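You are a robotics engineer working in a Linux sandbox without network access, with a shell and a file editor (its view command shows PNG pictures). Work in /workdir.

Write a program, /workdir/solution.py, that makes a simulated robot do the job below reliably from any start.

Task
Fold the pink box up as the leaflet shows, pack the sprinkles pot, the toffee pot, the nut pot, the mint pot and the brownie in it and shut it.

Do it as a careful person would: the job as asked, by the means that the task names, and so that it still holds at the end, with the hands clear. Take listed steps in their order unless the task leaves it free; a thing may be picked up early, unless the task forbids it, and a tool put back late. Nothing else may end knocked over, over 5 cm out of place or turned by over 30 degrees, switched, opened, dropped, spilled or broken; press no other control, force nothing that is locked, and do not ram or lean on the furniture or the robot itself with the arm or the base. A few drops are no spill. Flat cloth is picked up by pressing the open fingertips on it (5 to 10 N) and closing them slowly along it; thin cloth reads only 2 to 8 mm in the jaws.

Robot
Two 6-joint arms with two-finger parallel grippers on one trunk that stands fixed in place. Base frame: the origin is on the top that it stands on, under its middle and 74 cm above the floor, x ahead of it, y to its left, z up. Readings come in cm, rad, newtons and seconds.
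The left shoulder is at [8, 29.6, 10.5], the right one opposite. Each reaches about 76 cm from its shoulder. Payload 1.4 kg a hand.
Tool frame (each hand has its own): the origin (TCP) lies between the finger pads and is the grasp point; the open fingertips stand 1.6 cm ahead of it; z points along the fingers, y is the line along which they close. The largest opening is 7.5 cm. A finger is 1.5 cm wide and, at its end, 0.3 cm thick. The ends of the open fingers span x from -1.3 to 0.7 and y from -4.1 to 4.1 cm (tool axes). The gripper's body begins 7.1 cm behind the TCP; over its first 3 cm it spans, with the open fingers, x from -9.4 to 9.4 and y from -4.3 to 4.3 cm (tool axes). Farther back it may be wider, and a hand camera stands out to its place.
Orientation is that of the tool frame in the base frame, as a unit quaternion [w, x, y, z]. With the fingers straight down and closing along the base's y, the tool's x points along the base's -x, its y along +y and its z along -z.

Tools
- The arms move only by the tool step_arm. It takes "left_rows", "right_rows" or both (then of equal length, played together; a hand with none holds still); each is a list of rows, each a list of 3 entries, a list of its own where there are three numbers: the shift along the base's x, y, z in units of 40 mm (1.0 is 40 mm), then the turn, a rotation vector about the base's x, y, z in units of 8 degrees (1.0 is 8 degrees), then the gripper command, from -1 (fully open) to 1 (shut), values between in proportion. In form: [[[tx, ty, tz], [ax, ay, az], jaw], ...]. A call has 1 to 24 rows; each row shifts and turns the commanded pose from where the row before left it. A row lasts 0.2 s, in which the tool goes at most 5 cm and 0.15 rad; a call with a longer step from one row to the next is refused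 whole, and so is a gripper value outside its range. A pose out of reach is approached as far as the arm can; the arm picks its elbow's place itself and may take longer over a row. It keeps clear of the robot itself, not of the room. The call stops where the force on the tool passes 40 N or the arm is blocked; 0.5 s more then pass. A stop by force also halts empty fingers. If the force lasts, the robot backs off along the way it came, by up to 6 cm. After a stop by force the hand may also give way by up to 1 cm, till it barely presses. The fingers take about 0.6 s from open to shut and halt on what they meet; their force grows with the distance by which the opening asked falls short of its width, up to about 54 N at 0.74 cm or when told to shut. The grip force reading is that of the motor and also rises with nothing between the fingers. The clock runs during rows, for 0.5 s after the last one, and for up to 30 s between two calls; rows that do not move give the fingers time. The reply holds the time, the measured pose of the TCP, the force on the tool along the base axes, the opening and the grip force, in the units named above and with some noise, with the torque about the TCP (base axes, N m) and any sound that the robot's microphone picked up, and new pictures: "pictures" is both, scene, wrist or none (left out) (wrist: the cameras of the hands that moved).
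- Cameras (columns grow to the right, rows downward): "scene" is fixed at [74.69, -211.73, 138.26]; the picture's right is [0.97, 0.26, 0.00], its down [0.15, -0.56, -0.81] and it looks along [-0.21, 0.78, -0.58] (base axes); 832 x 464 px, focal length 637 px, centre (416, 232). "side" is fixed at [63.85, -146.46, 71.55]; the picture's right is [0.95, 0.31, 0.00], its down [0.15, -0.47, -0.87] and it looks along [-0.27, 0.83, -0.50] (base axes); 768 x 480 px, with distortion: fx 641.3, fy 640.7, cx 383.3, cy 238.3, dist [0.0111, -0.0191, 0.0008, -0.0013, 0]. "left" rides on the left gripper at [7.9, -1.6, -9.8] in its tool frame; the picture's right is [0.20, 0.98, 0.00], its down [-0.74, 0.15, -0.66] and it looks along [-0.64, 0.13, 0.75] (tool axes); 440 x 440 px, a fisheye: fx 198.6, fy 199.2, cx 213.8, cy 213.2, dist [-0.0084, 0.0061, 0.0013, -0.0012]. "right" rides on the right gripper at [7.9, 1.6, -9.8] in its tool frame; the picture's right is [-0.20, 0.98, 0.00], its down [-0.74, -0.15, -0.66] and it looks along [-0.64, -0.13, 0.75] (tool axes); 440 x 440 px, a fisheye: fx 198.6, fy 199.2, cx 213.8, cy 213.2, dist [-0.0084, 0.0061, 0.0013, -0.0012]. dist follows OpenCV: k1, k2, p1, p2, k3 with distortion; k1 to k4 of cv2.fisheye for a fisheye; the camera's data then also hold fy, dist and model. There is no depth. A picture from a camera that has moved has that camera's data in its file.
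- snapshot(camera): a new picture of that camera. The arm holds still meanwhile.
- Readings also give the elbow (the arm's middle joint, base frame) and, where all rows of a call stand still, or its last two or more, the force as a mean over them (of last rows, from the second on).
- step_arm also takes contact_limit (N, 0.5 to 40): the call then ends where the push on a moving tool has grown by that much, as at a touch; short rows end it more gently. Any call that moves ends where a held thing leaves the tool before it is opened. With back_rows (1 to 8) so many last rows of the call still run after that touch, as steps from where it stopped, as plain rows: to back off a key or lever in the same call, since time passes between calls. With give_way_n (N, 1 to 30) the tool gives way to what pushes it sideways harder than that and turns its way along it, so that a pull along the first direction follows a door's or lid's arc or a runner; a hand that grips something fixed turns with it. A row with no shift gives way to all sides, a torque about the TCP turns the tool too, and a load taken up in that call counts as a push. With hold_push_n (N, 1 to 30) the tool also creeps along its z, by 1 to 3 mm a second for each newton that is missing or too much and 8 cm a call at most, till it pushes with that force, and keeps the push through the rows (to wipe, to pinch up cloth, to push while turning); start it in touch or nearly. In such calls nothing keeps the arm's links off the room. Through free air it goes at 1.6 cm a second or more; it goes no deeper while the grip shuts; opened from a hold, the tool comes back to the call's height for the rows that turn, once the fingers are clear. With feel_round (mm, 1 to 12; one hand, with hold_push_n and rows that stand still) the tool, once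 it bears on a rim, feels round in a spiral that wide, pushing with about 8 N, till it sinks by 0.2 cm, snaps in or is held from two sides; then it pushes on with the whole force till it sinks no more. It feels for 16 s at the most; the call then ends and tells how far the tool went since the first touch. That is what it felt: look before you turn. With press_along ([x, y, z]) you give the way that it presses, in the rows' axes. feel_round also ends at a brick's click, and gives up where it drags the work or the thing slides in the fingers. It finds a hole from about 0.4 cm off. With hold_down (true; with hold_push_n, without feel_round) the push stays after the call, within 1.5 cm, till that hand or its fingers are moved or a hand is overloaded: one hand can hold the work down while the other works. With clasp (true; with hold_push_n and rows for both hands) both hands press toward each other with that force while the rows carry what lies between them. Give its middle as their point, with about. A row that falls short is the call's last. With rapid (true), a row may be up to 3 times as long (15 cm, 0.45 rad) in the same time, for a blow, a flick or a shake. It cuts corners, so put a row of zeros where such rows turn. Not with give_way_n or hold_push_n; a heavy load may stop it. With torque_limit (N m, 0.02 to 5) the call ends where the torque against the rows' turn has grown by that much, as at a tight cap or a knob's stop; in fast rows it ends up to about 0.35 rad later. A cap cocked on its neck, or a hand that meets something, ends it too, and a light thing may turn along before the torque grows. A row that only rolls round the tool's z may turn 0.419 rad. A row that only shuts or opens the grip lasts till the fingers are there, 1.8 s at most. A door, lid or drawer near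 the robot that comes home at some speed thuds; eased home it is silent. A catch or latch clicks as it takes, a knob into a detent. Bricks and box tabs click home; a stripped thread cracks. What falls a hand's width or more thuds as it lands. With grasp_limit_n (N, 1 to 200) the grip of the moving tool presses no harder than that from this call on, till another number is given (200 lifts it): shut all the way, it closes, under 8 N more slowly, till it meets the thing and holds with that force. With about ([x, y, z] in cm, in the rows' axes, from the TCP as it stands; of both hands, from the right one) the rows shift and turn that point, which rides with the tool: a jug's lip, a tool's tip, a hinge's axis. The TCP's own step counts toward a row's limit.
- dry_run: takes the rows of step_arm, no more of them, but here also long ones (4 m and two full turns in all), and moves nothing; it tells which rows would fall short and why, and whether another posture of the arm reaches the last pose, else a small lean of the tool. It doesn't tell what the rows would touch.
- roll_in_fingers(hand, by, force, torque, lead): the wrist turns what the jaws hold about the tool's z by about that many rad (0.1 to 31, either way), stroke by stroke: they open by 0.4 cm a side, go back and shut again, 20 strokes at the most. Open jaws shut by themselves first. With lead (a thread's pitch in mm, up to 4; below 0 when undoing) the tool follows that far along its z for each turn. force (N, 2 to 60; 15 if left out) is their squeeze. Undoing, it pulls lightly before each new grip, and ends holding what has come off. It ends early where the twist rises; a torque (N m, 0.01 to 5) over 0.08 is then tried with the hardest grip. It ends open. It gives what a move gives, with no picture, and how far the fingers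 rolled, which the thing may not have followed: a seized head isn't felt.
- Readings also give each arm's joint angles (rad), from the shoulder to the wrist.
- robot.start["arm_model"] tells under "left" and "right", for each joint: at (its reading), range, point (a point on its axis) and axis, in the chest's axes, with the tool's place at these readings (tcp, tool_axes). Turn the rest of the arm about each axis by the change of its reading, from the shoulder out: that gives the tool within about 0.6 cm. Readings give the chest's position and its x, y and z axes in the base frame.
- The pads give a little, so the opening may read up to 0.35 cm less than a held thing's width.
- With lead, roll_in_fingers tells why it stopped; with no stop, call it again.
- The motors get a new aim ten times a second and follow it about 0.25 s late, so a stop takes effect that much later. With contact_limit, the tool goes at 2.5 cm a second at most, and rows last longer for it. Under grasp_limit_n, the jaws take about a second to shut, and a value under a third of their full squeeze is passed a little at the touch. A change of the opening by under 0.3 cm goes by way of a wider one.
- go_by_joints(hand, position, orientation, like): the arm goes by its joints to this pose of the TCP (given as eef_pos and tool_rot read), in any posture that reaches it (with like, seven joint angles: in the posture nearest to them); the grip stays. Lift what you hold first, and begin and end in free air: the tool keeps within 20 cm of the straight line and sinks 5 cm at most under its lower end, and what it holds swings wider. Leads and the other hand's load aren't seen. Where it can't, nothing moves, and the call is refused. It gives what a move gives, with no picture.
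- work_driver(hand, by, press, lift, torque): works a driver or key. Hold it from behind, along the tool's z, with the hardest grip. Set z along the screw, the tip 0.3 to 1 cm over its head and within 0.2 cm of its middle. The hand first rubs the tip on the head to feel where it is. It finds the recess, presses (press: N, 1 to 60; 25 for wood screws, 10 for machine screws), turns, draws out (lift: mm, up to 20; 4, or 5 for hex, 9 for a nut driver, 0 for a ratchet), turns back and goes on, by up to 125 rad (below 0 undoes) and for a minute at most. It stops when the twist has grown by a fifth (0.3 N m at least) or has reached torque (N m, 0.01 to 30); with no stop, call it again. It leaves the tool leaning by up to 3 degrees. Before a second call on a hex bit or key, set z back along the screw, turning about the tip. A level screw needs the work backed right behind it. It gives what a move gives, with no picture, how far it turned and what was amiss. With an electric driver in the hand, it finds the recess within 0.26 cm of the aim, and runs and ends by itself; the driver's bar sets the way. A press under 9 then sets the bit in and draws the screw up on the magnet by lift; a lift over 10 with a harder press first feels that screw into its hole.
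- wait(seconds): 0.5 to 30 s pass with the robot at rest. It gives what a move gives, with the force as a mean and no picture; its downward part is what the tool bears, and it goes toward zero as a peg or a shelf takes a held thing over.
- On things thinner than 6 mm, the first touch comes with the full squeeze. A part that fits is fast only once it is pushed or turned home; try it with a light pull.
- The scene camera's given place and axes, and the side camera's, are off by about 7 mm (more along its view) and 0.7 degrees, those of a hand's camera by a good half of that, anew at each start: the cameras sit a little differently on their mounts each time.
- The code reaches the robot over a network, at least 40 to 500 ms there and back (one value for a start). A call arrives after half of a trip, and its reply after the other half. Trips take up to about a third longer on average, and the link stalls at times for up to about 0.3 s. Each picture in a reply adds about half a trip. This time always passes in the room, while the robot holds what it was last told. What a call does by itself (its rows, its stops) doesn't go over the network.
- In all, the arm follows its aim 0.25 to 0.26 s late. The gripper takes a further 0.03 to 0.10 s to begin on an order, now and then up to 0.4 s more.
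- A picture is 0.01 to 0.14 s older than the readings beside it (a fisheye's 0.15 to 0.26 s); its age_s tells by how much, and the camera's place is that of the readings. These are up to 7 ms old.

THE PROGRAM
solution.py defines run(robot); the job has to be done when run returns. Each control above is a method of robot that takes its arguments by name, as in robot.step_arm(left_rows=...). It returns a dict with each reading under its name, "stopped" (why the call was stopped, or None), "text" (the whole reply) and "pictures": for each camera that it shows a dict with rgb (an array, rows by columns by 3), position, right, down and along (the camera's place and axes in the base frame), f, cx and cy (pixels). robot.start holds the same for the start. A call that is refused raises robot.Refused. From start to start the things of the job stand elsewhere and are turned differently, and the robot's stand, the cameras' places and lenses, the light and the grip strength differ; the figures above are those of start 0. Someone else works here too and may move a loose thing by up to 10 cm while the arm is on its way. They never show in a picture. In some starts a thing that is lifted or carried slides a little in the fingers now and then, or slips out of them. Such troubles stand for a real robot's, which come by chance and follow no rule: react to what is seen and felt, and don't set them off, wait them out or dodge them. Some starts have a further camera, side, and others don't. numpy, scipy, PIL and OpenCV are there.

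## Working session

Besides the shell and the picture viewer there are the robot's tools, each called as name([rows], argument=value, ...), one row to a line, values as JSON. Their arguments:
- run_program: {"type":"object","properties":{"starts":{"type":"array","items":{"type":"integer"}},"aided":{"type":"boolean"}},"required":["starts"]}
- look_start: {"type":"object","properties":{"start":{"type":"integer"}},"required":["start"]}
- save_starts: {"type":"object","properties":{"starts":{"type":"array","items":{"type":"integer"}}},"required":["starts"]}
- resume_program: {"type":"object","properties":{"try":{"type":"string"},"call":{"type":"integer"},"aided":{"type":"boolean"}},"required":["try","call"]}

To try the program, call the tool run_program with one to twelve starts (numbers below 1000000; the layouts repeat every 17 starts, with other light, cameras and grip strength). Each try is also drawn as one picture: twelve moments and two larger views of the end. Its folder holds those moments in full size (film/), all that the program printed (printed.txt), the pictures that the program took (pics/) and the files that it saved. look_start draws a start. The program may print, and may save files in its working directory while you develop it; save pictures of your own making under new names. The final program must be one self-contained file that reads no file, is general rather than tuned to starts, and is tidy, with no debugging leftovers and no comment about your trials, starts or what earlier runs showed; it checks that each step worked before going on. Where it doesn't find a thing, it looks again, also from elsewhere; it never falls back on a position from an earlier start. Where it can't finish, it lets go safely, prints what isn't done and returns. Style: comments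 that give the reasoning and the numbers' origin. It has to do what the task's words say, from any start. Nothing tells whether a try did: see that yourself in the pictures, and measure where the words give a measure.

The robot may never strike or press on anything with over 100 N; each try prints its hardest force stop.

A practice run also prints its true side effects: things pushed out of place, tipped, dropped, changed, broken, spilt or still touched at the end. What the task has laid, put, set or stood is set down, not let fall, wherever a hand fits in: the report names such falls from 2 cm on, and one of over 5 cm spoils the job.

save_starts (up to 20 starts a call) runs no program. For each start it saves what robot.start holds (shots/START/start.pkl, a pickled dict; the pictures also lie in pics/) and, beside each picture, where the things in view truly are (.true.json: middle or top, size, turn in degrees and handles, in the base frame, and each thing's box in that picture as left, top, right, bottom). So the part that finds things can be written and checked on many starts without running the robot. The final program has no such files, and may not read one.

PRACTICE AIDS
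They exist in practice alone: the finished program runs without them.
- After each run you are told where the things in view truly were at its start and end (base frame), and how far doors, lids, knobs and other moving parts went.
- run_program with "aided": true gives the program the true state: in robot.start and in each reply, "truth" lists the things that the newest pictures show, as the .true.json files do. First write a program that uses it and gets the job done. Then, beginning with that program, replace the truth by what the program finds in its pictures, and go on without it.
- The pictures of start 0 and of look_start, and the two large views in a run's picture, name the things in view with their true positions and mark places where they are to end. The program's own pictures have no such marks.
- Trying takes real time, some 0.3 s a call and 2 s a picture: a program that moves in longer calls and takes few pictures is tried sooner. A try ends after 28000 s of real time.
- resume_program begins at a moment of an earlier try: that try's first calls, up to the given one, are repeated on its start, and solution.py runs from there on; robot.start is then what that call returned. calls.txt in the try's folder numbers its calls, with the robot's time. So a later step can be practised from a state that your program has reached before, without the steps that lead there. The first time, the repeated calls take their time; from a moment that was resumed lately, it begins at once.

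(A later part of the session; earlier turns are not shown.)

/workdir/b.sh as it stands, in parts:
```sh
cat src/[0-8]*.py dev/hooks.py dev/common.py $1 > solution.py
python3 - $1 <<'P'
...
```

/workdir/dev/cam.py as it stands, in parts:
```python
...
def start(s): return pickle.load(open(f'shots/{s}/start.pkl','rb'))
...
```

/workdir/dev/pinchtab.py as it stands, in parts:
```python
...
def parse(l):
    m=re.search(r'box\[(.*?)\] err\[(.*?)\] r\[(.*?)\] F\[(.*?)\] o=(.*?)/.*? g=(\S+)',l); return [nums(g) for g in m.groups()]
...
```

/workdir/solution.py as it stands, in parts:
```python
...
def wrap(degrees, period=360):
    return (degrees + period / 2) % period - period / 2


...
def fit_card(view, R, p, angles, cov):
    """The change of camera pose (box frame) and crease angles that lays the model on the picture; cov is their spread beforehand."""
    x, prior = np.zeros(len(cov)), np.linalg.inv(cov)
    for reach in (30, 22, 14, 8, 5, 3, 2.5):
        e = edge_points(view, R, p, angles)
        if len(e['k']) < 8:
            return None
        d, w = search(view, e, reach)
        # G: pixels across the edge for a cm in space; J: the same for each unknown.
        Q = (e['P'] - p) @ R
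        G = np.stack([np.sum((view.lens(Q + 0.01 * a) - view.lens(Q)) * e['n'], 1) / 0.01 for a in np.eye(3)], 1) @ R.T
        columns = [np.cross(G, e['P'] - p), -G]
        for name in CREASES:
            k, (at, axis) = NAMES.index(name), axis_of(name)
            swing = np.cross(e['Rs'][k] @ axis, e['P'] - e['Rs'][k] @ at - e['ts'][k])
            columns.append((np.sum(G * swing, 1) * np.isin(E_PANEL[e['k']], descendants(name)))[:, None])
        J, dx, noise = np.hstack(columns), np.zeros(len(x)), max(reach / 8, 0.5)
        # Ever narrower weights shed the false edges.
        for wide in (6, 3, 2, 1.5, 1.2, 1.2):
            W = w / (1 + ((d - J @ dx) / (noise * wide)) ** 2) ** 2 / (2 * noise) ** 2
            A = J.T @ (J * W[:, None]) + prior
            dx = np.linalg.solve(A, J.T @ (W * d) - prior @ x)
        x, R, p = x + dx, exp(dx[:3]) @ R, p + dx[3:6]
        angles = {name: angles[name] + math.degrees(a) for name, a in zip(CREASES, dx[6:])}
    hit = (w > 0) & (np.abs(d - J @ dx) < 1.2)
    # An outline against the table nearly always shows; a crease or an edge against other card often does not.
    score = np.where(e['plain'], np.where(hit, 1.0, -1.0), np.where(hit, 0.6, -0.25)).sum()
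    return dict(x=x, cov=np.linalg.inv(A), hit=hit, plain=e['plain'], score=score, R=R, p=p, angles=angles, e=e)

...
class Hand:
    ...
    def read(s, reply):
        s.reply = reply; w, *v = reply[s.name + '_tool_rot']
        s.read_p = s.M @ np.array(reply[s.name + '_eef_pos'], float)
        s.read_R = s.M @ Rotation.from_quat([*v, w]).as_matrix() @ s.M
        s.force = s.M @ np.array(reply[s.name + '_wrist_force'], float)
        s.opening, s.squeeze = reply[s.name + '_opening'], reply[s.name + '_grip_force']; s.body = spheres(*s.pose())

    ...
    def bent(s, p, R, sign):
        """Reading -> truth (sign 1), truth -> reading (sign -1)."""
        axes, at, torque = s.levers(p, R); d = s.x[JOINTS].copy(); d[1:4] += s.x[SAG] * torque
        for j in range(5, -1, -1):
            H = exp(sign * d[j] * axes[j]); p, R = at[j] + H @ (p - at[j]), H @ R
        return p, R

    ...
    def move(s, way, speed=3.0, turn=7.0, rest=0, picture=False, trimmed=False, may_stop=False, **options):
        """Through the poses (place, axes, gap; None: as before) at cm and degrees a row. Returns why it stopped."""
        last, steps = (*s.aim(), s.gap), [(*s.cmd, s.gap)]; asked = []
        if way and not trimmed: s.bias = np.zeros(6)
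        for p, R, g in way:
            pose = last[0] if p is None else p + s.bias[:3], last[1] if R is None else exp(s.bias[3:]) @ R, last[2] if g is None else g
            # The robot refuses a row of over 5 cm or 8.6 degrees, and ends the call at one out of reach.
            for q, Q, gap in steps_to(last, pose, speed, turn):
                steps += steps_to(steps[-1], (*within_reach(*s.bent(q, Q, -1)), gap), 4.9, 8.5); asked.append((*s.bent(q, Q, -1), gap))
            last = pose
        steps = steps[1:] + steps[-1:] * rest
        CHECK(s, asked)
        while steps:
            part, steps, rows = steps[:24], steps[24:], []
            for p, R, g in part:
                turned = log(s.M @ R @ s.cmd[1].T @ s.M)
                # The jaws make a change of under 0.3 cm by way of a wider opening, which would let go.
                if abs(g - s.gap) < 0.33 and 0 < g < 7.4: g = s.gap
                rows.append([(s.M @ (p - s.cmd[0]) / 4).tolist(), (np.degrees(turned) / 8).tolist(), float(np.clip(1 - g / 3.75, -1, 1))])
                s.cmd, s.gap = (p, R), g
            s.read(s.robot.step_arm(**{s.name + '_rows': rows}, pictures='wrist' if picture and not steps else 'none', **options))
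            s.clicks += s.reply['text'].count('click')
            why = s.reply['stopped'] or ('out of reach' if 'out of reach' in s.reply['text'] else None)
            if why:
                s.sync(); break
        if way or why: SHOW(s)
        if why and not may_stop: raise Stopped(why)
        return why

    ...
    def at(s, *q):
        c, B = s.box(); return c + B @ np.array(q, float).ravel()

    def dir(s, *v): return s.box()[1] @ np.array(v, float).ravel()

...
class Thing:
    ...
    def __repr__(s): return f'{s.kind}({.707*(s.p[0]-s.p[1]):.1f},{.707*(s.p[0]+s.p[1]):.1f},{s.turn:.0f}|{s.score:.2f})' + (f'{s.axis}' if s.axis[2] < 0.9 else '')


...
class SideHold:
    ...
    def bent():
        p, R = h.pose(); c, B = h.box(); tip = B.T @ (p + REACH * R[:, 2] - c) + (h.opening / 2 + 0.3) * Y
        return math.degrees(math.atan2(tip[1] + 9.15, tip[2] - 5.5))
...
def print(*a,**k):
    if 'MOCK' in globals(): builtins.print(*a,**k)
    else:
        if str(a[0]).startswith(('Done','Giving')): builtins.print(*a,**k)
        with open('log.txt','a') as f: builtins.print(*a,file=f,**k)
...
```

```bash
cd /workdir; cat > dev/final.py <<'P'
"""src/*.py -> hook-free, formatted solution.py (or argv[1])."""
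import ast, glob, io, re, sys, textwrap, tokenize, builtins, symtable
W=120; HOOKS={'CHECK','SHOW','FIT','PEEK','TIPS','SAVE','TRACE','DBG','ROOM'}
src=''.join(open(f).read() for f in sorted(glob.glob('src/[0-8]*.py')))
for old,new in (("; asked = []",""),("; asked.append((*s.bent(q, Q, -1), gap))",""),(", R=R, p=p, angles=angles, e=e)",")")):
    assert src.count(old)==1,old; src=src.replace(old,new)
src,n=re.subn(r"\n    def __repr__.*\n","",src); assert n==1
assert src.isascii()
# s -> self
lines=src.split('\n'); at=set()
for c in ast.walk(ast.parse(src)):
    if isinstance(c,ast.ClassDef):
        for f in c.body:
            if isinstance(f,ast.FunctionDef) and f.args.args and f.args.args[0].arg=='s':
                for n in ast.walk(f):
                    if isinstance(n,ast.Name) and n.id=='s': assert isinstance(n.ctx,ast.Load),f.name
                    if isinstance(n,ast.Name) and n.id=='s' or isinstance(n,ast.arg) and n.arg=='s': at.add((n.lineno-1,n.col_offset))
for l,c in sorted(at,reverse=True):
    assert lines[l][c]=='s'; lines[l]=lines[l][:c]+'self'+lines[l][c+1:]
src='\n'.join(lines); tree=ast.parse(src)
comments=[(t.start[0],t.string,t.line) for t in tokenize.generate_tokens(io.StringIO(src).readline) if t.type==tokenize.COMMENT]
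assert all(l.strip().startswith('#') for _,_,l in comments)
def hook(st):
    if isinstance(st,ast.Expr) and isinstance(st.value,ast.Call) and getattr(st.value.func,'id','') in HOOKS: return True
    return isinstance(st,ast.If) and not st.orelse and all(map(hook,st.body))
def text(a,b):
    if a[0]==b[0]: return lines[a[0]-1][a[1]:b[1]]
    return '\n'.join([lines[a[0]-1][a[1]:]]+lines[a[0]:b[0]-1]+[lines[b[0]-1][:b[1]]])
def seg(n): return text((n.lineno,n.col_offset),(n.end_lineno,n.end_col_offset))
def join(t): return re.sub(r'([(\[{]) (?=\S)',r'\1',re.sub(r'\s*\n\s*',' ',t)) if '\n' in t else t
def breaks(t,ind):
    toks=[k for k in tokenize.generate_tokens(io.StringIO(t).readline) if k.string.strip()]
    cands=[]; stack=[]; instr=0; opens={}
    for i,k in enumerate(toks):
        if k.type==tokenize.FSTRING_START: instr+=1
        if k.type==tokenize.FSTRING_END: instr-=1; continue
        if instr and k.type!=tokenize.FSTRING_START: continue
        prev=toks[i-1] if i else None
        if stack and k.string not in ')]}':
            o=stack[-1]; comp=opens[o]; pen=None
            operand=prev.string in ')]}' or prev.type in(tokenize.NAME,tokenize.NUMBER,tokenize.STRING) and prev.string not in('in','if','else','and','or','not','return')
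            if k.string=='for': pen=0; opens[o]='target'
            elif k.string=='in' and comp=='target': opens[o]='comp'
            elif k.string=='lambda': opens[o]='target'; pen=1 if prev.string==',' else None
            elif k.string==':' and comp=='target': opens[o]=None
            elif k.string=='if': pen=1 if comp else 5
            elif prev.string==',' and comp!='target': pen=1
            elif k.string=='else': pen=4
            elif k.string=='or': pen=3
            elif k.string=='and': pen=4
            elif k.string in('+','-','|','&') and operand: pen=7
            elif k.string in('*','/','<','>') and operand: pen=11
            elif prev.string in '([{': pen=14
            if pen is not None: cands.append((k.start[1],o,pen+9*len(stack),prev.string in '([{'))
        if k.type==tokenize.OP and k.string in '([{': stack.append(k.start[1]); opens[k.start[1]]=None
        elif k.type==tokenize.OP and k.string in ')]}': stack.pop()
    best=[1e9,None]
    def go(pos,col,rows,cost,starts,hang):
        if cost>=best[0] or len(rows)>5: return
        starts=starts+[(pos,col)]
        if col+len(t)-pos<=W:
            cost+=6*(len(t)-pos<14)
            if cost<best[0]: best[:]=cost,rows+[' '*col+t[pos:]]
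            return
        for c,o,pen,h in cands[::-1]:
            if c<=pos or col+len(t[pos:c].rstrip())>W: continue
            p0,c0=[s for s in starts if s[0]<=o][-1]
            new=hang.get(o) or (c0+4 if h else c0+o-p0+1)
            if t.endswith(':') and new==ind+4: new+=4
            go(c,new,rows+[' '*col+t[pos:c].rstrip()],cost+pen+12+max(0,new-55)*0.5,starts,{**hang,o:new} if h else hang)
    go(0,ind,[],0,[],{})
    return best
def wrapped(t,ind,st=None):
    if ind+len(t)<=W: return [' '*ind+t]
    tries=[breaks(t,ind)]
    v=getattr(st,'test',None) or (getattr(st,'value',None) if not isinstance(st,ast.Expr) else None)
    if v is not None and isinstance(v,(ast.Tuple,ast.BinOp,ast.BoolOp,ast.IfExp,ast.Compare)):
        e=join(seg(v)); i=t.rindex(e); b=breaks(t[:i]+'('+e+')'+t[i+len(e):],ind); b[0]-=1; tries.append(b)
    rows=min(tries,key=lambda b:b[0])[1]; assert rows,t
    return rows
out=[]
def blank(n):
    while out and not out[-1]: out.pop()
    if out and not out[-1].endswith(':'): out.extend(['']*n)
def emit(body,ind):
    was_def=False
    for st in body:
        if hook(st): continue
        is_def=isinstance(st,(ast.FunctionDef,ast.ClassDef)); first=min([st.lineno]+[d.lineno for d in getattr(st,'decorator_list',[])])
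        cs=[]
        while comments and comments[0][0]<first: cs.append(comments.pop(0))
        top=cs[0][0] if cs else first
        if is_def or was_def or cs and cs[0][1].startswith('# ---'): blank(1 if ind else 2)
        elif top>1 and not lines[top-2].strip() and not lines[st.lineno-1][:st.col_offset].strip(): blank(1)
        was_def=is_def
        if cs and cs[0][1].startswith('# ---'): out.append(cs.pop(0)[1])
        if all(ind+len(c)<=W for _,c,_ in cs): out.extend(' '*ind+c for _,c,_ in cs)
        else: out.extend(textwrap.wrap(' '.join(c[2:] for _,c,_ in cs),W,initial_indent=' '*ind+'# ',subsequent_indent=' '*ind+'# '))
        statement(st,ind)
def header(st):
    b=st.body[0]; first=(b.decorator_list[0].lineno,0) if getattr(b,'decorator_list',0) else (b.lineno,b.col_offset)
    t='\n'.join(l for l in text((st.lineno,st.col_offset),first).split('\n') if not l.strip().startswith('#')).strip()
    assert t.endswith(':'),t
    return join(t)
def statement(st,ind):
    if not hasattr(st,'body'):
        t=seg(st)
        if t.startswith('"""'):
            rows=(' '*ind+t).split('\n')
            if max(map(len,rows))>W:
                rows=[]
                for par in re.split(r'\n\s*\n',t): rows+=textwrap.wrap(' '.join(par.split()),W,initial_indent=' '*ind,subsequent_indent=' '*ind)+['']
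                rows.pop()
            out.extend(rows)
        elif '\n' in t and st.col_offset==ind and 'self' not in t.split('\n')[0] and max(map(len,(' '*ind+t).split('\n')))<=W: out.extend((' '*ind+t).split('\n'))
        else: out.extend(wrapped(join(t),ind,st))
        return
    for d in getattr(st,'decorator_list',[]): out.append(' '*ind+'@'+seg(d))
    out.extend(wrapped(header(st),ind,st)); emit(st.body,ind+4)
    for hd in getattr(st,'handlers',[]): statement(hd,ind)
    orelse=getattr(st,'orelse',[])
    if orelse and seg(orelse[0]).startswith('elif'):
        while comments and comments[0][0]<orelse[0].lineno: out.append(' '*ind+comments.pop(0)[1])
        statement(orelse[0],ind)
    elif orelse: out.append(' '*ind+'else:'); emit(orelse,ind+4)
    assert not getattr(st,'finalbody',0)
emit(tree.body,0); assert not comments
res='\n'.join(out).rstrip()+'\n'
class Strip(ast.NodeTransformer):
    def visit(s,n):
        if isinstance(n,ast.stmt) and hook(n): return None
        if isinstance(n,ast.Expr) and isinstance(n.value,ast.Constant): n.value.value=' '.join(n.value.value.split())
        return s.generic_visit(n)
assert ast.dump(Strip().visit(tree))==ast.dump(Strip().visit(ast.parse(res)))
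# undefined and unused names
top=symtable.symtable(res,'s','exec'); known={s.get_name() for s in top.get_symbols() if s.is_assigned() or s.is_imported()}|set(dir(builtins))
def walk(t):
    for s in t.get_symbols():
        if s.is_global() and s.is_referenced() and s.get_name() not in known: print('UNDEFINED',s.get_name(),'in',t.get_name())
    for c in t.get_children(): walk(c)
walk(top); T=ast.parse(res)
used={n.id for n in ast.walk(T) if isinstance(n,ast.Name) and isinstance(n.ctx,ast.Load)}|{n.attr for n in ast.walk(T) if isinstance(n,ast.Attribute) and isinstance(n.ctx,ast.Load)}
print('unused',sorted((known-set(dir(builtins))|{n.name for n in ast.walk(T) if isinstance(n,ast.FunctionDef)}|{n.attr for n in ast.walk(T) if isinstance(n,ast.Attribute)})-used-{'run'}))
for f in ast.walk(T):
    if isinstance(f,ast.FunctionDef):
        loads={n.id for n in ast.walk(f) if isinstance(n,ast.Name) and isinstance(n.ctx,ast.Load)}
        un={n.id for n in ast.walk(f) if isinstance(n,ast.Name) and isinstance(n.ctx,ast.Store)}|{a.arg for a in f.args.args}
        if un-loads-{'_','self'}: print('unused in',f.name,un-loads-{'_','self'})
open(sys.argv[1] if sys.argv[1:] else 'solution.py','w').write(res); print(len(out),'lines, longest',max(map(len,out)))
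P
python3 dev/final.py /tmp/final.py && sed -n 480,900p /tmp/final.py
```

```text
unused []
unused in __init__ {'h'}
2584 lines, longest 120


def fit_card(view, R, p, angles, cov):
    """The change of camera pose (box frame) and crease angles that lays the model on the picture; cov is their spread
    beforehand."""
    x, prior = np.zeros(len(cov)), np.linalg.inv(cov)
    for reach in (30, 22, 14, 8, 5, 3, 2.5):
        e = edge_points(view, R, p, angles)
        if len(e['k']) < 8:
            return None
        d, w = search(view, e, reach)
        # G: pixels across the edge for a cm in space; J: the same for each unknown.
        Q = (e['P'] - p) @ R
        G = np.stack([np.sum((view.lens(Q + 0.01 * a) - view.lens(Q)) * e['n'], 1) / 0.01 for a in np.eye(3)], 1) @ R.T
        columns = [np.cross(G, e['P'] - p), -G]
        for name in CREASES:
            k, (at, axis) = NAMES.index(name), axis_of(name)
            swing = np.cross(e['Rs'][k] @ axis, e['P'] - e['Rs'][k] @ at - e['ts'][k])
            columns.append((np.sum(G * swing, 1) * np.isin(E_PANEL[e['k']], descendants(name)))[:, None])
        J, dx, noise = np.hstack(columns), np.zeros(len(x)), max(reach / 8, 0.5)
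        # Ever narrower weights shed the false edges.
        for wide in (6, 3, 2, 1.5, 1.2, 1.2):
            W = w / (1 + ((d - J @ dx) / (noise * wide)) ** 2) ** 2 / (2 * noise) ** 2
            A = J.T @ (J * W[:, None]) + prior
            dx = np.linalg.solve(A, J.T @ (W * d) - prior @ x)
        x, R, p = x + dx, exp(dx[:3]) @ R, p + dx[3:6]
        angles = {name: angles[name] + math.degrees(a) for name, a in zip(CREASES, dx[6:])}
    hit = (w > 0) & (np.abs(d - J @ dx) < 1.2)
    # An outline against the table nearly always shows; a crease or an edge against other card often does not.
    score = np.where(e['plain'], np.where(hit, 1.0, -1.0), np.where(hit, 0.6, -0.25)).sum()
    return dict(x=x, cov=np.linalg.inv(A), hit=hit, plain=e['plain'], score=score)


# ---------------------------------------------------------------- one hand
TIP = 1.6
MIRROR = np.diag([1.0, -1.0, 1.0])
# State of the calibration: 6 joint offsets, 3 sags, camera mount (3 turns, 3 shifts), box x, y, yaw, its creases.
JOINTS, SAG, TURN, SHIFT, BOX, FOLDS = (slice(0, 6), slice(6, 9), slice(9, 12), slice(12, 15), slice(15, 18),
                                        slice(18, None))
STATE = 18 + len(CREASES)

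# The hand's outermost points in tool axes: open fingertips, body, camera.
HULL = np.array([(x, y, z) for y in (-4.3, 4.3) for x, z in ((0, 1.7), (-9.4, -7.1), (-4, -7.1), (2, -7.1))]
                + [(10, y, -9) for y in (-1, 4)])
BODY = HULL[HULL[:, 2] < 0]
# More points on the hand, about 4 cm apart: between the fingers, on the body and round the wrist.
SKIN = np.vstack([HULL, [(x, y, z) for y in (-4.3, 0, 4.3) for x, z in (
    (0, 1.7), (-4, -3), (1, -3), (-9.4, -7.1), (-6, -7.1), (2, -7.1), (-9.4, -10))], [(6, 1.6, -9)],
                  [(x, y, z) for x in (-8.4, -4.4, -0.4) for y in (-4, 0, 4) for z in (-13, -16.6, -20)]])


def off_hand(P, p, R):
    """How far points are from the hand's body, wrist, camera and shut fingers."""
    q = (P - p) @ R
    d = TIP - q[:, 2]
    blocks = (((-3.7, 0, -8.5), (5.7, 4.3, 1.7)), ((-4.4, 0, -15), (4, 4, 5)), ((8.5, 1.6, -10.5), (1.5, 1.5, 1.5)))
    fingers = np.max([0.84 * (-q[:, 0] - 0.7 - 0.65 * d), q[:, 0] - 1.4, np.abs(q[:, 1]) - 0.5 - 0.2 * d, -d, d - 8.7],
                     0)
    return np.min([fingers] + [(np.abs(q - middle) - half).max(1) for middle, half in blocks], 0)


def off_mast(P):
    """How far points are from the 5.5 cm round the mast that the robot keeps out of."""
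    return np.hypot(P[:, 0], P[:, 1]) - 5.5


def off_foot(P):
    """How far points are from the plate that the arm stands on."""
    return (np.abs(P - SHOULDER * [1, 1, 0]) - [6, 11.5, 4.5]).max(1)


def lowest(p, R):
    return p[2] + (HULL @ R[2]).min()


def hover(p, R, over):
    """This pose raised till the hand is so high over the table; tilted outward where the wrist's stop calls for it."""
    tried = []
    for tilt in range(0, 64, 4):
        Q = rot(np.cross(outward(p), Z), tilt) @ R
        q = p + Z * max(0, over - lowest(p, Q))
        tried.append((margin(q, Q) - 0.001 * tilt, q, Q))
        if slack(q, Q) > 0.05 and margin(q, Q) > 0:
            return q, Q
    return max(tried, key=lambda t: t[0])[1:]


def mirrored(name):
    return name[:-1] + {'L': 'R', 'R': 'L'}.get(name[-1], name[-1])


class Hand:
    """Moves one arm in true coordinates, and learns from the box how these differ from the readings."""

    def __init__(self, robot, name):
        self.robot, self.name = robot, name
        self.M = MIRROR if name == 'left' else np.eye(3)
        self.x = np.zeros(STATE)
        self.x[SAG] = np.radians([0.14, 0.27, 0.55])
        self.P = np.diag(np.r_[np.radians([1.0, 2, 2, 2.5, 2.5, 3]), np.radians([0.06, 0.12, 0.3]),
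                               np.radians([0.5] * 3), [0.4] * 3, 2, 2, 0.1, [0.002] * len(CREASES)] ** 2)
        self.read(robot.start)
        self.sync()
        self.gap = self.opening
        self.clicks = 0
        self.adrift = False
        # These are set as they are found.
        self.other = self.plan = self.leaflet = self.grey = None
        self.things = []

    def read(self, reply):
        self.reply = reply
        w, *v = reply[self.name + '_tool_rot']
        self.read_p = self.M @ np.array(reply[self.name + '_eef_pos'], float)
        self.read_R = self.M @ Rotation.from_quat([*v, w]).as_matrix() @ self.M
        self.force = self.M @ np.array(reply[self.name + '_wrist_force'], float)
        self.opening, self.squeeze = reply[self.name + '_opening'], reply[self.name + '_grip_force']
        self.body = spheres(*self.pose())

    def picture(self, pic):
        if self.name == 'right':
            return pic
        pic = dict(pic, rgb=np.ascontiguousarray(pic['rgb'][:, ::-1]), cx=pic['rgb'].shape[1] - 1 - pic['cx'])
        for key, sign in (('position', 1), ('right', -1), ('down', 1), ('along', 1)):
            pic[key] = sign * MIRROR @ pic[key]
        if pic.get('model') == 'radial':
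            pic['dist'] = np.array(pic['dist']) * [1, 1, 1, -1, 1]
        return pic

    @staticmethod
    def levers(p, R):
        _, axes, at = joints(p, R)
        masses = ((1.2, (at[1] + at[2]) / 2, 1), (1.0, (at[2] + at[3]) / 2, 2), (0.6, at[4], 3),
                  (0.9, p - 12 * R[:, 2], 3))
        out = np.cross(axes[1], Z)
        return axes, at, np.array([sum(0.0981 * m * ((c - at[j]) @ out) for m, c, last in masses if j <= last)
                                   for j in (1, 2, 3)])

    def bent(self, p, R, sign):
        """Reading -> truth (sign 1), truth -> reading (sign -1)."""
        axes, at, torque = self.levers(p, R)
        d = self.x[JOINTS].copy()
        d[1:4] += self.x[SAG] * torque
        for j in range(5, -1, -1):
            H = exp(sign * d[j] * axes[j])
            p, R = at[j] + H @ (p - at[j]), H @ R
        return p, R

    def pose(self):
        return self.bent(self.read_p, self.read_R, 1)

    def sync(self):
        self.cmd = self.read_p, self.read_R
        self.bias = np.zeros(6)
        self.adrift = True

    def anchor(self):
        """Rows go on from the robot's last aim, which is known only roughly after a stop. A move by joints names it
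        outright."""
        x, y, z, w = Rotation.from_matrix(self.M @ self.cmd[1] @ self.M).as_quat().tolist()
        try:
            self.read(self.robot.go_by_joints(hand=self.name, position=(self.M @ self.cmd[0]).tolist(),
                                              orientation=[w, x, y, z], like=self.reply[self.name + '_joint angles']))
        except self.robot.Refused as e:
            return
        self.adrift = False

    def note_leaflet(self, foot, axes, half):
        self.leaflet, self.other.leaflet = (foot, axes, half), (MIRROR @ foot, MIRROR @ axes, half)

    def off_leaflet(self, P):
        """How far points are from the leaflet, which is 27 cm high and leans back by 27 degrees."""
        foot, axes, half = self.leaflet
        along, back, up = np.moveaxis((P - foot) @ axes, -1, 0)
        return np.max([np.abs(along) - half, up - 27, 0.45 * up - 0.89 * back], 0)

    def off_other(self, p, R, more=0.0):
        """How far this arm, at this pose, is from the other arm (grown by so much more), and its links from the
        leaflet, which they may pass closer."""
        a, b = spheres(p, R), self.other.body
        links = a[a[:, 3] > 3]
        arms = np.linalg.norm(a[:, None, :3] - b[:, :3] @ MIRROR, axis=2) - a[:, 3:] - b[:, 3]
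        return min(arms.min() - more, (self.off_leaflet(links[:, :3]) - links[:, 3]).min() + 2)

    def aim(self):
        return self.bent(*self.cmd, 1)

    def move(self, way, speed=3.0, turn=7.0, rest=0, picture=False, trimmed=False, may_stop=False, **options):
        """Through the poses (place, axes, gap; None: as before) at cm and degrees a row. Returns why it stopped."""
        last, steps = (*self.aim(), self.gap), [(*self.cmd, self.gap)]
        if way and not trimmed:
            self.bias = np.zeros(6)
        for p, R, g in way:
            pose = (last[0] if p is None else p + self.bias[:3], last[1] if R is None else exp(self.bias[3:]) @ R,
                    last[2] if g is None else g)
            # The robot refuses a row of over 5 cm or 8.6 degrees, and ends the call at one out of reach.
            for q, Q, gap in steps_to(last, pose, speed, turn):
                steps += steps_to(steps[-1], (*within_reach(*self.bent(q, Q, -1)), gap), 4.9, 8.5)
            last = pose
        steps = steps[1:] + steps[-1:] * rest
        while steps:
            part, steps, rows = steps[:24], steps[24:], []
            for p, R, g in part:
                turned = log(self.M @ R @ self.cmd[1].T @ self.M)
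                # The jaws make a change of under 0.3 cm by way of a wider opening, which would let go.
                if abs(g - self.gap) < 0.33 and 0 < g < 7.4:
                    g = self.gap
                rows.append([(self.M @ (p - self.cmd[0]) / 4).tolist(), (np.degrees(turned) / 8).tolist(),
                             float(np.clip(1 - g / 3.75, -1, 1))])
                self.cmd, self.gap = (p, R), g
            self.read(self.robot.step_arm(**{self.name + '_rows': rows},
                                          pictures='wrist' if picture and not steps else 'none', **options))
            self.clicks += self.reply['text'].count('click')
            why = self.reply['stopped'] or ('out of reach' if 'out of reach' in self.reply['text'] else None)
            if why:
                self.sync()
                break
        if why and not may_stop:
            raise Stopped(why)
        return why

    def go(self, p=None, R=None, gap=None, **options):
        return self.move([(p, R, gap)], **options)

    def grip(self, limit):
        """Shut the jaws, and wait till they bear on something: under a low limit they close slowly."""
        self.press([(None, None, 0)], rest=2, grasp_limit_n=limit)
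        for _ in range(5):
            if self.squeeze > 0.5 * min(limit, 50):
                break
            self.move([], rest=2, may_stop=True)

    def holds(self):
        """Whether the jaws are shut on one of the things to pack, which are held more lightly than the card."""
        return self.gap == 0 and 3.5 < self.opening < 6 and self.squeeze < 25

    def note_lag(self):
        q, Q = self.pose()
        a, A = self.aim()
        self.bias = np.r_[a - q, log(A @ Q.T)]

    def trim(self, p, R, **options):
        """In free air: take out what the joints' friction left of the way."""
        self.note_lag()
        return self.go(p, R, rest=1, trimmed=True, **options)

    def press(self, way, **options):
        """A move against card that is not gripped: the robot may take its sliding for a lost load, and stop."""
        bias = self.bias
        for pose in way:
            for last in (False, False, True):
                self.bias = bias
                why = self.go(*pose, trimmed=True, may_stop=not last, **options)
                if not why:
                    break
                if 'left the tool' not in why:
                    raise Stopped(why)

    def track(self, way, most=26.0, **options):
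        """Push something that gives: each step asks for as much more as the soft arm fell short at the last one."""
        for pose in way:
            self.note_lag()
            self.press([pose], **{'speed': 2.0, 'turn': 8.0, **options})
            if np.linalg.norm(self.force) > most:
                raise Stopped('the card does not give')

    def settle(self, p, R, gap=None, within=0.13, **options):
        why = self.go(p, R, gap, **options)
        for _ in range(3):
            if why or np.linalg.norm(self.pose()[0] - p) < within:
                break
            why = self.trim(p, R)
        return why

    def descend(self, p, R, heights, gap=None, **options):
        """Down to this pose in stages. The joints' friction then acts one way only, and each stage makes up for the
        last one's error. Returns whether the way was free; friction alone reads up to 8 N."""
        self.go(*hover(p + heights[0] * Z, R, -9), gap, speed=2, **options)
        for z in heights[1:]:
            if self.force[2] > 9:
                return False
            self.note_lag()
            self.go(*hover(p + z * Z, R, -9), speed=1.5, trimmed=True, **options)
        return self.pose()[0][2] < p[2] + 0.9

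    def round_leaflet(self, poses):
        """The way on from the first of these poses, drawn toward the shoulder where it comes within 4 cm of the
        leaflet."""

        def drawn_in(p, R, cm):
            return p - outward(p) * np.clip(foot_room(p, R) - 11.5, 0, cm), R

        def need(p, R):
            return next((cm for cm in range(50) if self.off_leaflet(p - cm * outward(p) + HULL @ R.T).min() > 4), 0)

        needs = [0] + [need(*pose) for pose in poses[1:-1]] + [0]
        # The arm draws in a step early and reaches out a step late, or it would cut the corner.
        needs = [max(needs[max(0, k - 1):k + 2]) for k in range(len(poses))]
        way = [drawn_in(*pose, cm) for pose, cm in zip(poses, needs)]
        return (way if needs[0] else way[1:]) + (poses[-1:] if needs[-1] else [])

    def travel(self, p, R, gap=None, over=9.0, clear=3.0, again=2, **options):
        """Up, across by the joints (which keeps them off their stops), and down to this pose."""
        card = self.card()
        card = card[card[:, 2] > 1.5]

        def high(q, Q):
            """Also so far clear over any card within 4 cm of the hand."""
            q, Q = hover(q, Q, over)
            P = q + SKIN @ Q.T
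            lack = (card[:, 2] + clear - P[:, 2:]) * (np.linalg.norm(P[:, None, :2] - card[:, :2], axis=2) < 4)
            return hover(q, Q, lowest(q, Q) + lack.max(initial=0))

        a, b = high(*self.pose()), high(p, R)
        if self.adrift and not self.go(*a, may_stop=True):
            self.anchor()
        corners, across = [joints(*a)[0], joints(*b)[0]], []
        # Next to the mast, from 1.25 rad on, the arm only swings: there is no room for the hand to turn.
        corners[1:1] = [np.r_[min(q[0], 1.25), q[1:]] for q in corners if np.abs(corners[1] - corners[0]).max() > 0.4]
        for qa, qb in zip(corners, corners[1:]):
            n = math.ceil(np.abs((qb - qa) * [1.4, 1, 1, 1, 1, 1]).max() / 0.13)
            across += [high(*forward(qa + (qb - qa) * k / n)) for k in range(1, n + 1)]
        across = [(q + outward(q) * max(0, 10.5 - foot_room(q, Q)), Q) for q, Q in across]
        across = self.round_leaflet([a] + across)
        for q, Q in across[:-1]:
            while off_mast(q + SKIN @ Q.T).min() < 0.5 and foot_room(q, Q) > 12:
                q += 0.5 * unit(q * [1, 1, 0])
        across = [high(*pose) for pose in across]
        why = self.move([(*a, None)] + [(*q, gap) for q in across] + [(p, R, gap)],
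                        **{'speed': 4.0, 'turn': 8.0, 'may_stop': True, **options})
        # Where one row fell short, the rest of the way is planned anew from there.
        if why == 'out of reach' and again:
            self.travel(p, R, gap, over, clear, again - 1, **options)
        elif why:
            raise Stopped(why)

    def withdraw(self, back, up=0.0, gap=None, **options):
        """Back along the fingers, and up."""
        p, R = self.pose()
        p1 = p - back * R[:, 2]
        return self.move([(*hover(q, R, -9), gap)
                          for q in (p1, p1 + up / 2 * Z, p1 + up * Z)[back == 0:3 if up else 1]], **options)

    def draw_in(self, toward=None, over=9):
        """Fold the arm to 25 cm from its shoulder, where it can swing past the leaflet; then swing it to this
        bearing."""
        turns = [joints(*self.pose())[0][0]] + ([] if toward is None else [math.radians(toward)])
        poses = [forward([b, -0.37, 1.94, 1.07, math.pi / 2, 0]) for b in turns]

        def room(p, R):
            return self.off_leaflet(p + HULL @ R.T).min()

        while min(room(*hover(*pose, over)) for pose in poses) < 3:
            over += 2
        for pose in poses:
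            self.travel(*hover(*pose, over), 7.5, over=over, grasp_limit_n=200)

    def make_way(self):
        """Wait higher up than the other arm's wrist ever gets."""
        self.draw_in(self.other.plan.waiting[1], 24)
        self.draw_in(over=42)

# ---- the box frame
    def box(self):
        return np.array([*self.x[BOX][:2], 0.0]), rot(Z, math.degrees(self.x[BOX][2]))

    def at(self, *q):
        c, B = self.box()
        return c + B @ np.array(q, float).ravel()

    def dir(self, *v):
        return self.box()[1] @ np.array(v, float).ravel()

    def on(self, panel, p, R, box=None, **angles):
        """Where a pose given on the flat blank gets to with this panel, for the box's present or given place."""
        Rs, ts = placements({**self.angles, **angles})
        k = NAMES.index(panel)
        c, B = box or self.box()
        return c + B @ (Rs[k] @ np.array(p, float) + ts[k]), B @ Rs[k] @ R

    def card(self, names=NAMES, **angles):
        c, B = self.box()
        return c + card_points({**self.angles, **angles}, names) @ B.T

    def off_card(self):
        """A function that tells how far points are from the card that stands up, and from the room under it."""
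        card = np.vstack([self.card() - z * Z for z in range(12)])
        tree = cKDTree(card[card[:, 2] > 1].tolist() + [[0, 0, -99]])
        return lambda P: tree.query(P, distance_upper_bound=3)[0] - CARD / 2

    def put(self, box):
        self.x[BOX] = *box[0][:2], math.radians(bearing(box[1][:, 0]))

    @property
    def angles(self):
        return dict(zip(CREASES, np.degrees(self.x[FOLDS])))

    def expect(self, spread=8.0, **angles):
        """These creases have been bent to about these angles."""
        for name, a in angles.items():
            i = 18 + CREASES.index(name)
            self.x[i] = math.radians(a)
            self.P[i, :] = self.P[:, i] = 0
            self.P[i, i] = math.radians(spread) ** 2

    def hear(self, other):
        """Take over what the other hand knows of the box; in the mirrored world left and right change places."""
        self.x[BOX] = other.x[BOX] * [1, -1, -1] + [0, 0, math.pi]
        self.P[BOX, :] = self.P[:, BOX] = 0
        self.loosen(1.5, 2.5)
        self.expect(1.5, **{mirrored(n): a for n, a in other.angles.items()})

    def loosen(self, cm, degrees):
        self.P[BOX, BOX] += np.diag([cm, cm, math.radians(degrees)]) ** 2

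# ---- seeing
    def view(self, fresh=True):
        if fresh:
            self.move([], rest=1, picture=True)
        pic = self.picture(self.reply['pictures'][self.name])
        told = Camera(pic)
```

```bash
cd /workdir; sed -n 1,12p runs/082_start117/calls.txt | cut -c1-400; ls runs/082_start117/pics | head -5; ls runs/082_start117/pics | grep -c png; ls runs/082_start117/pics | grep -cE '(side|scene).png'
```

```text
1 2.9 s step_arm
2 3.7 s step_arm
3 5.6 s step_arm
4 6.4 s step_arm
5 9.3 s step_arm
6 10.1 s step_arm
7 12.4 s step_arm
8 13.3 s step_arm
9 17.6 s step_arm
10 18.4 s step_arm
11 21.4 s step_arm
12 22.2 s step_arm
000_left.json
000_left.png
000_right.json
000_right.png
000_scene.json
149
32
```

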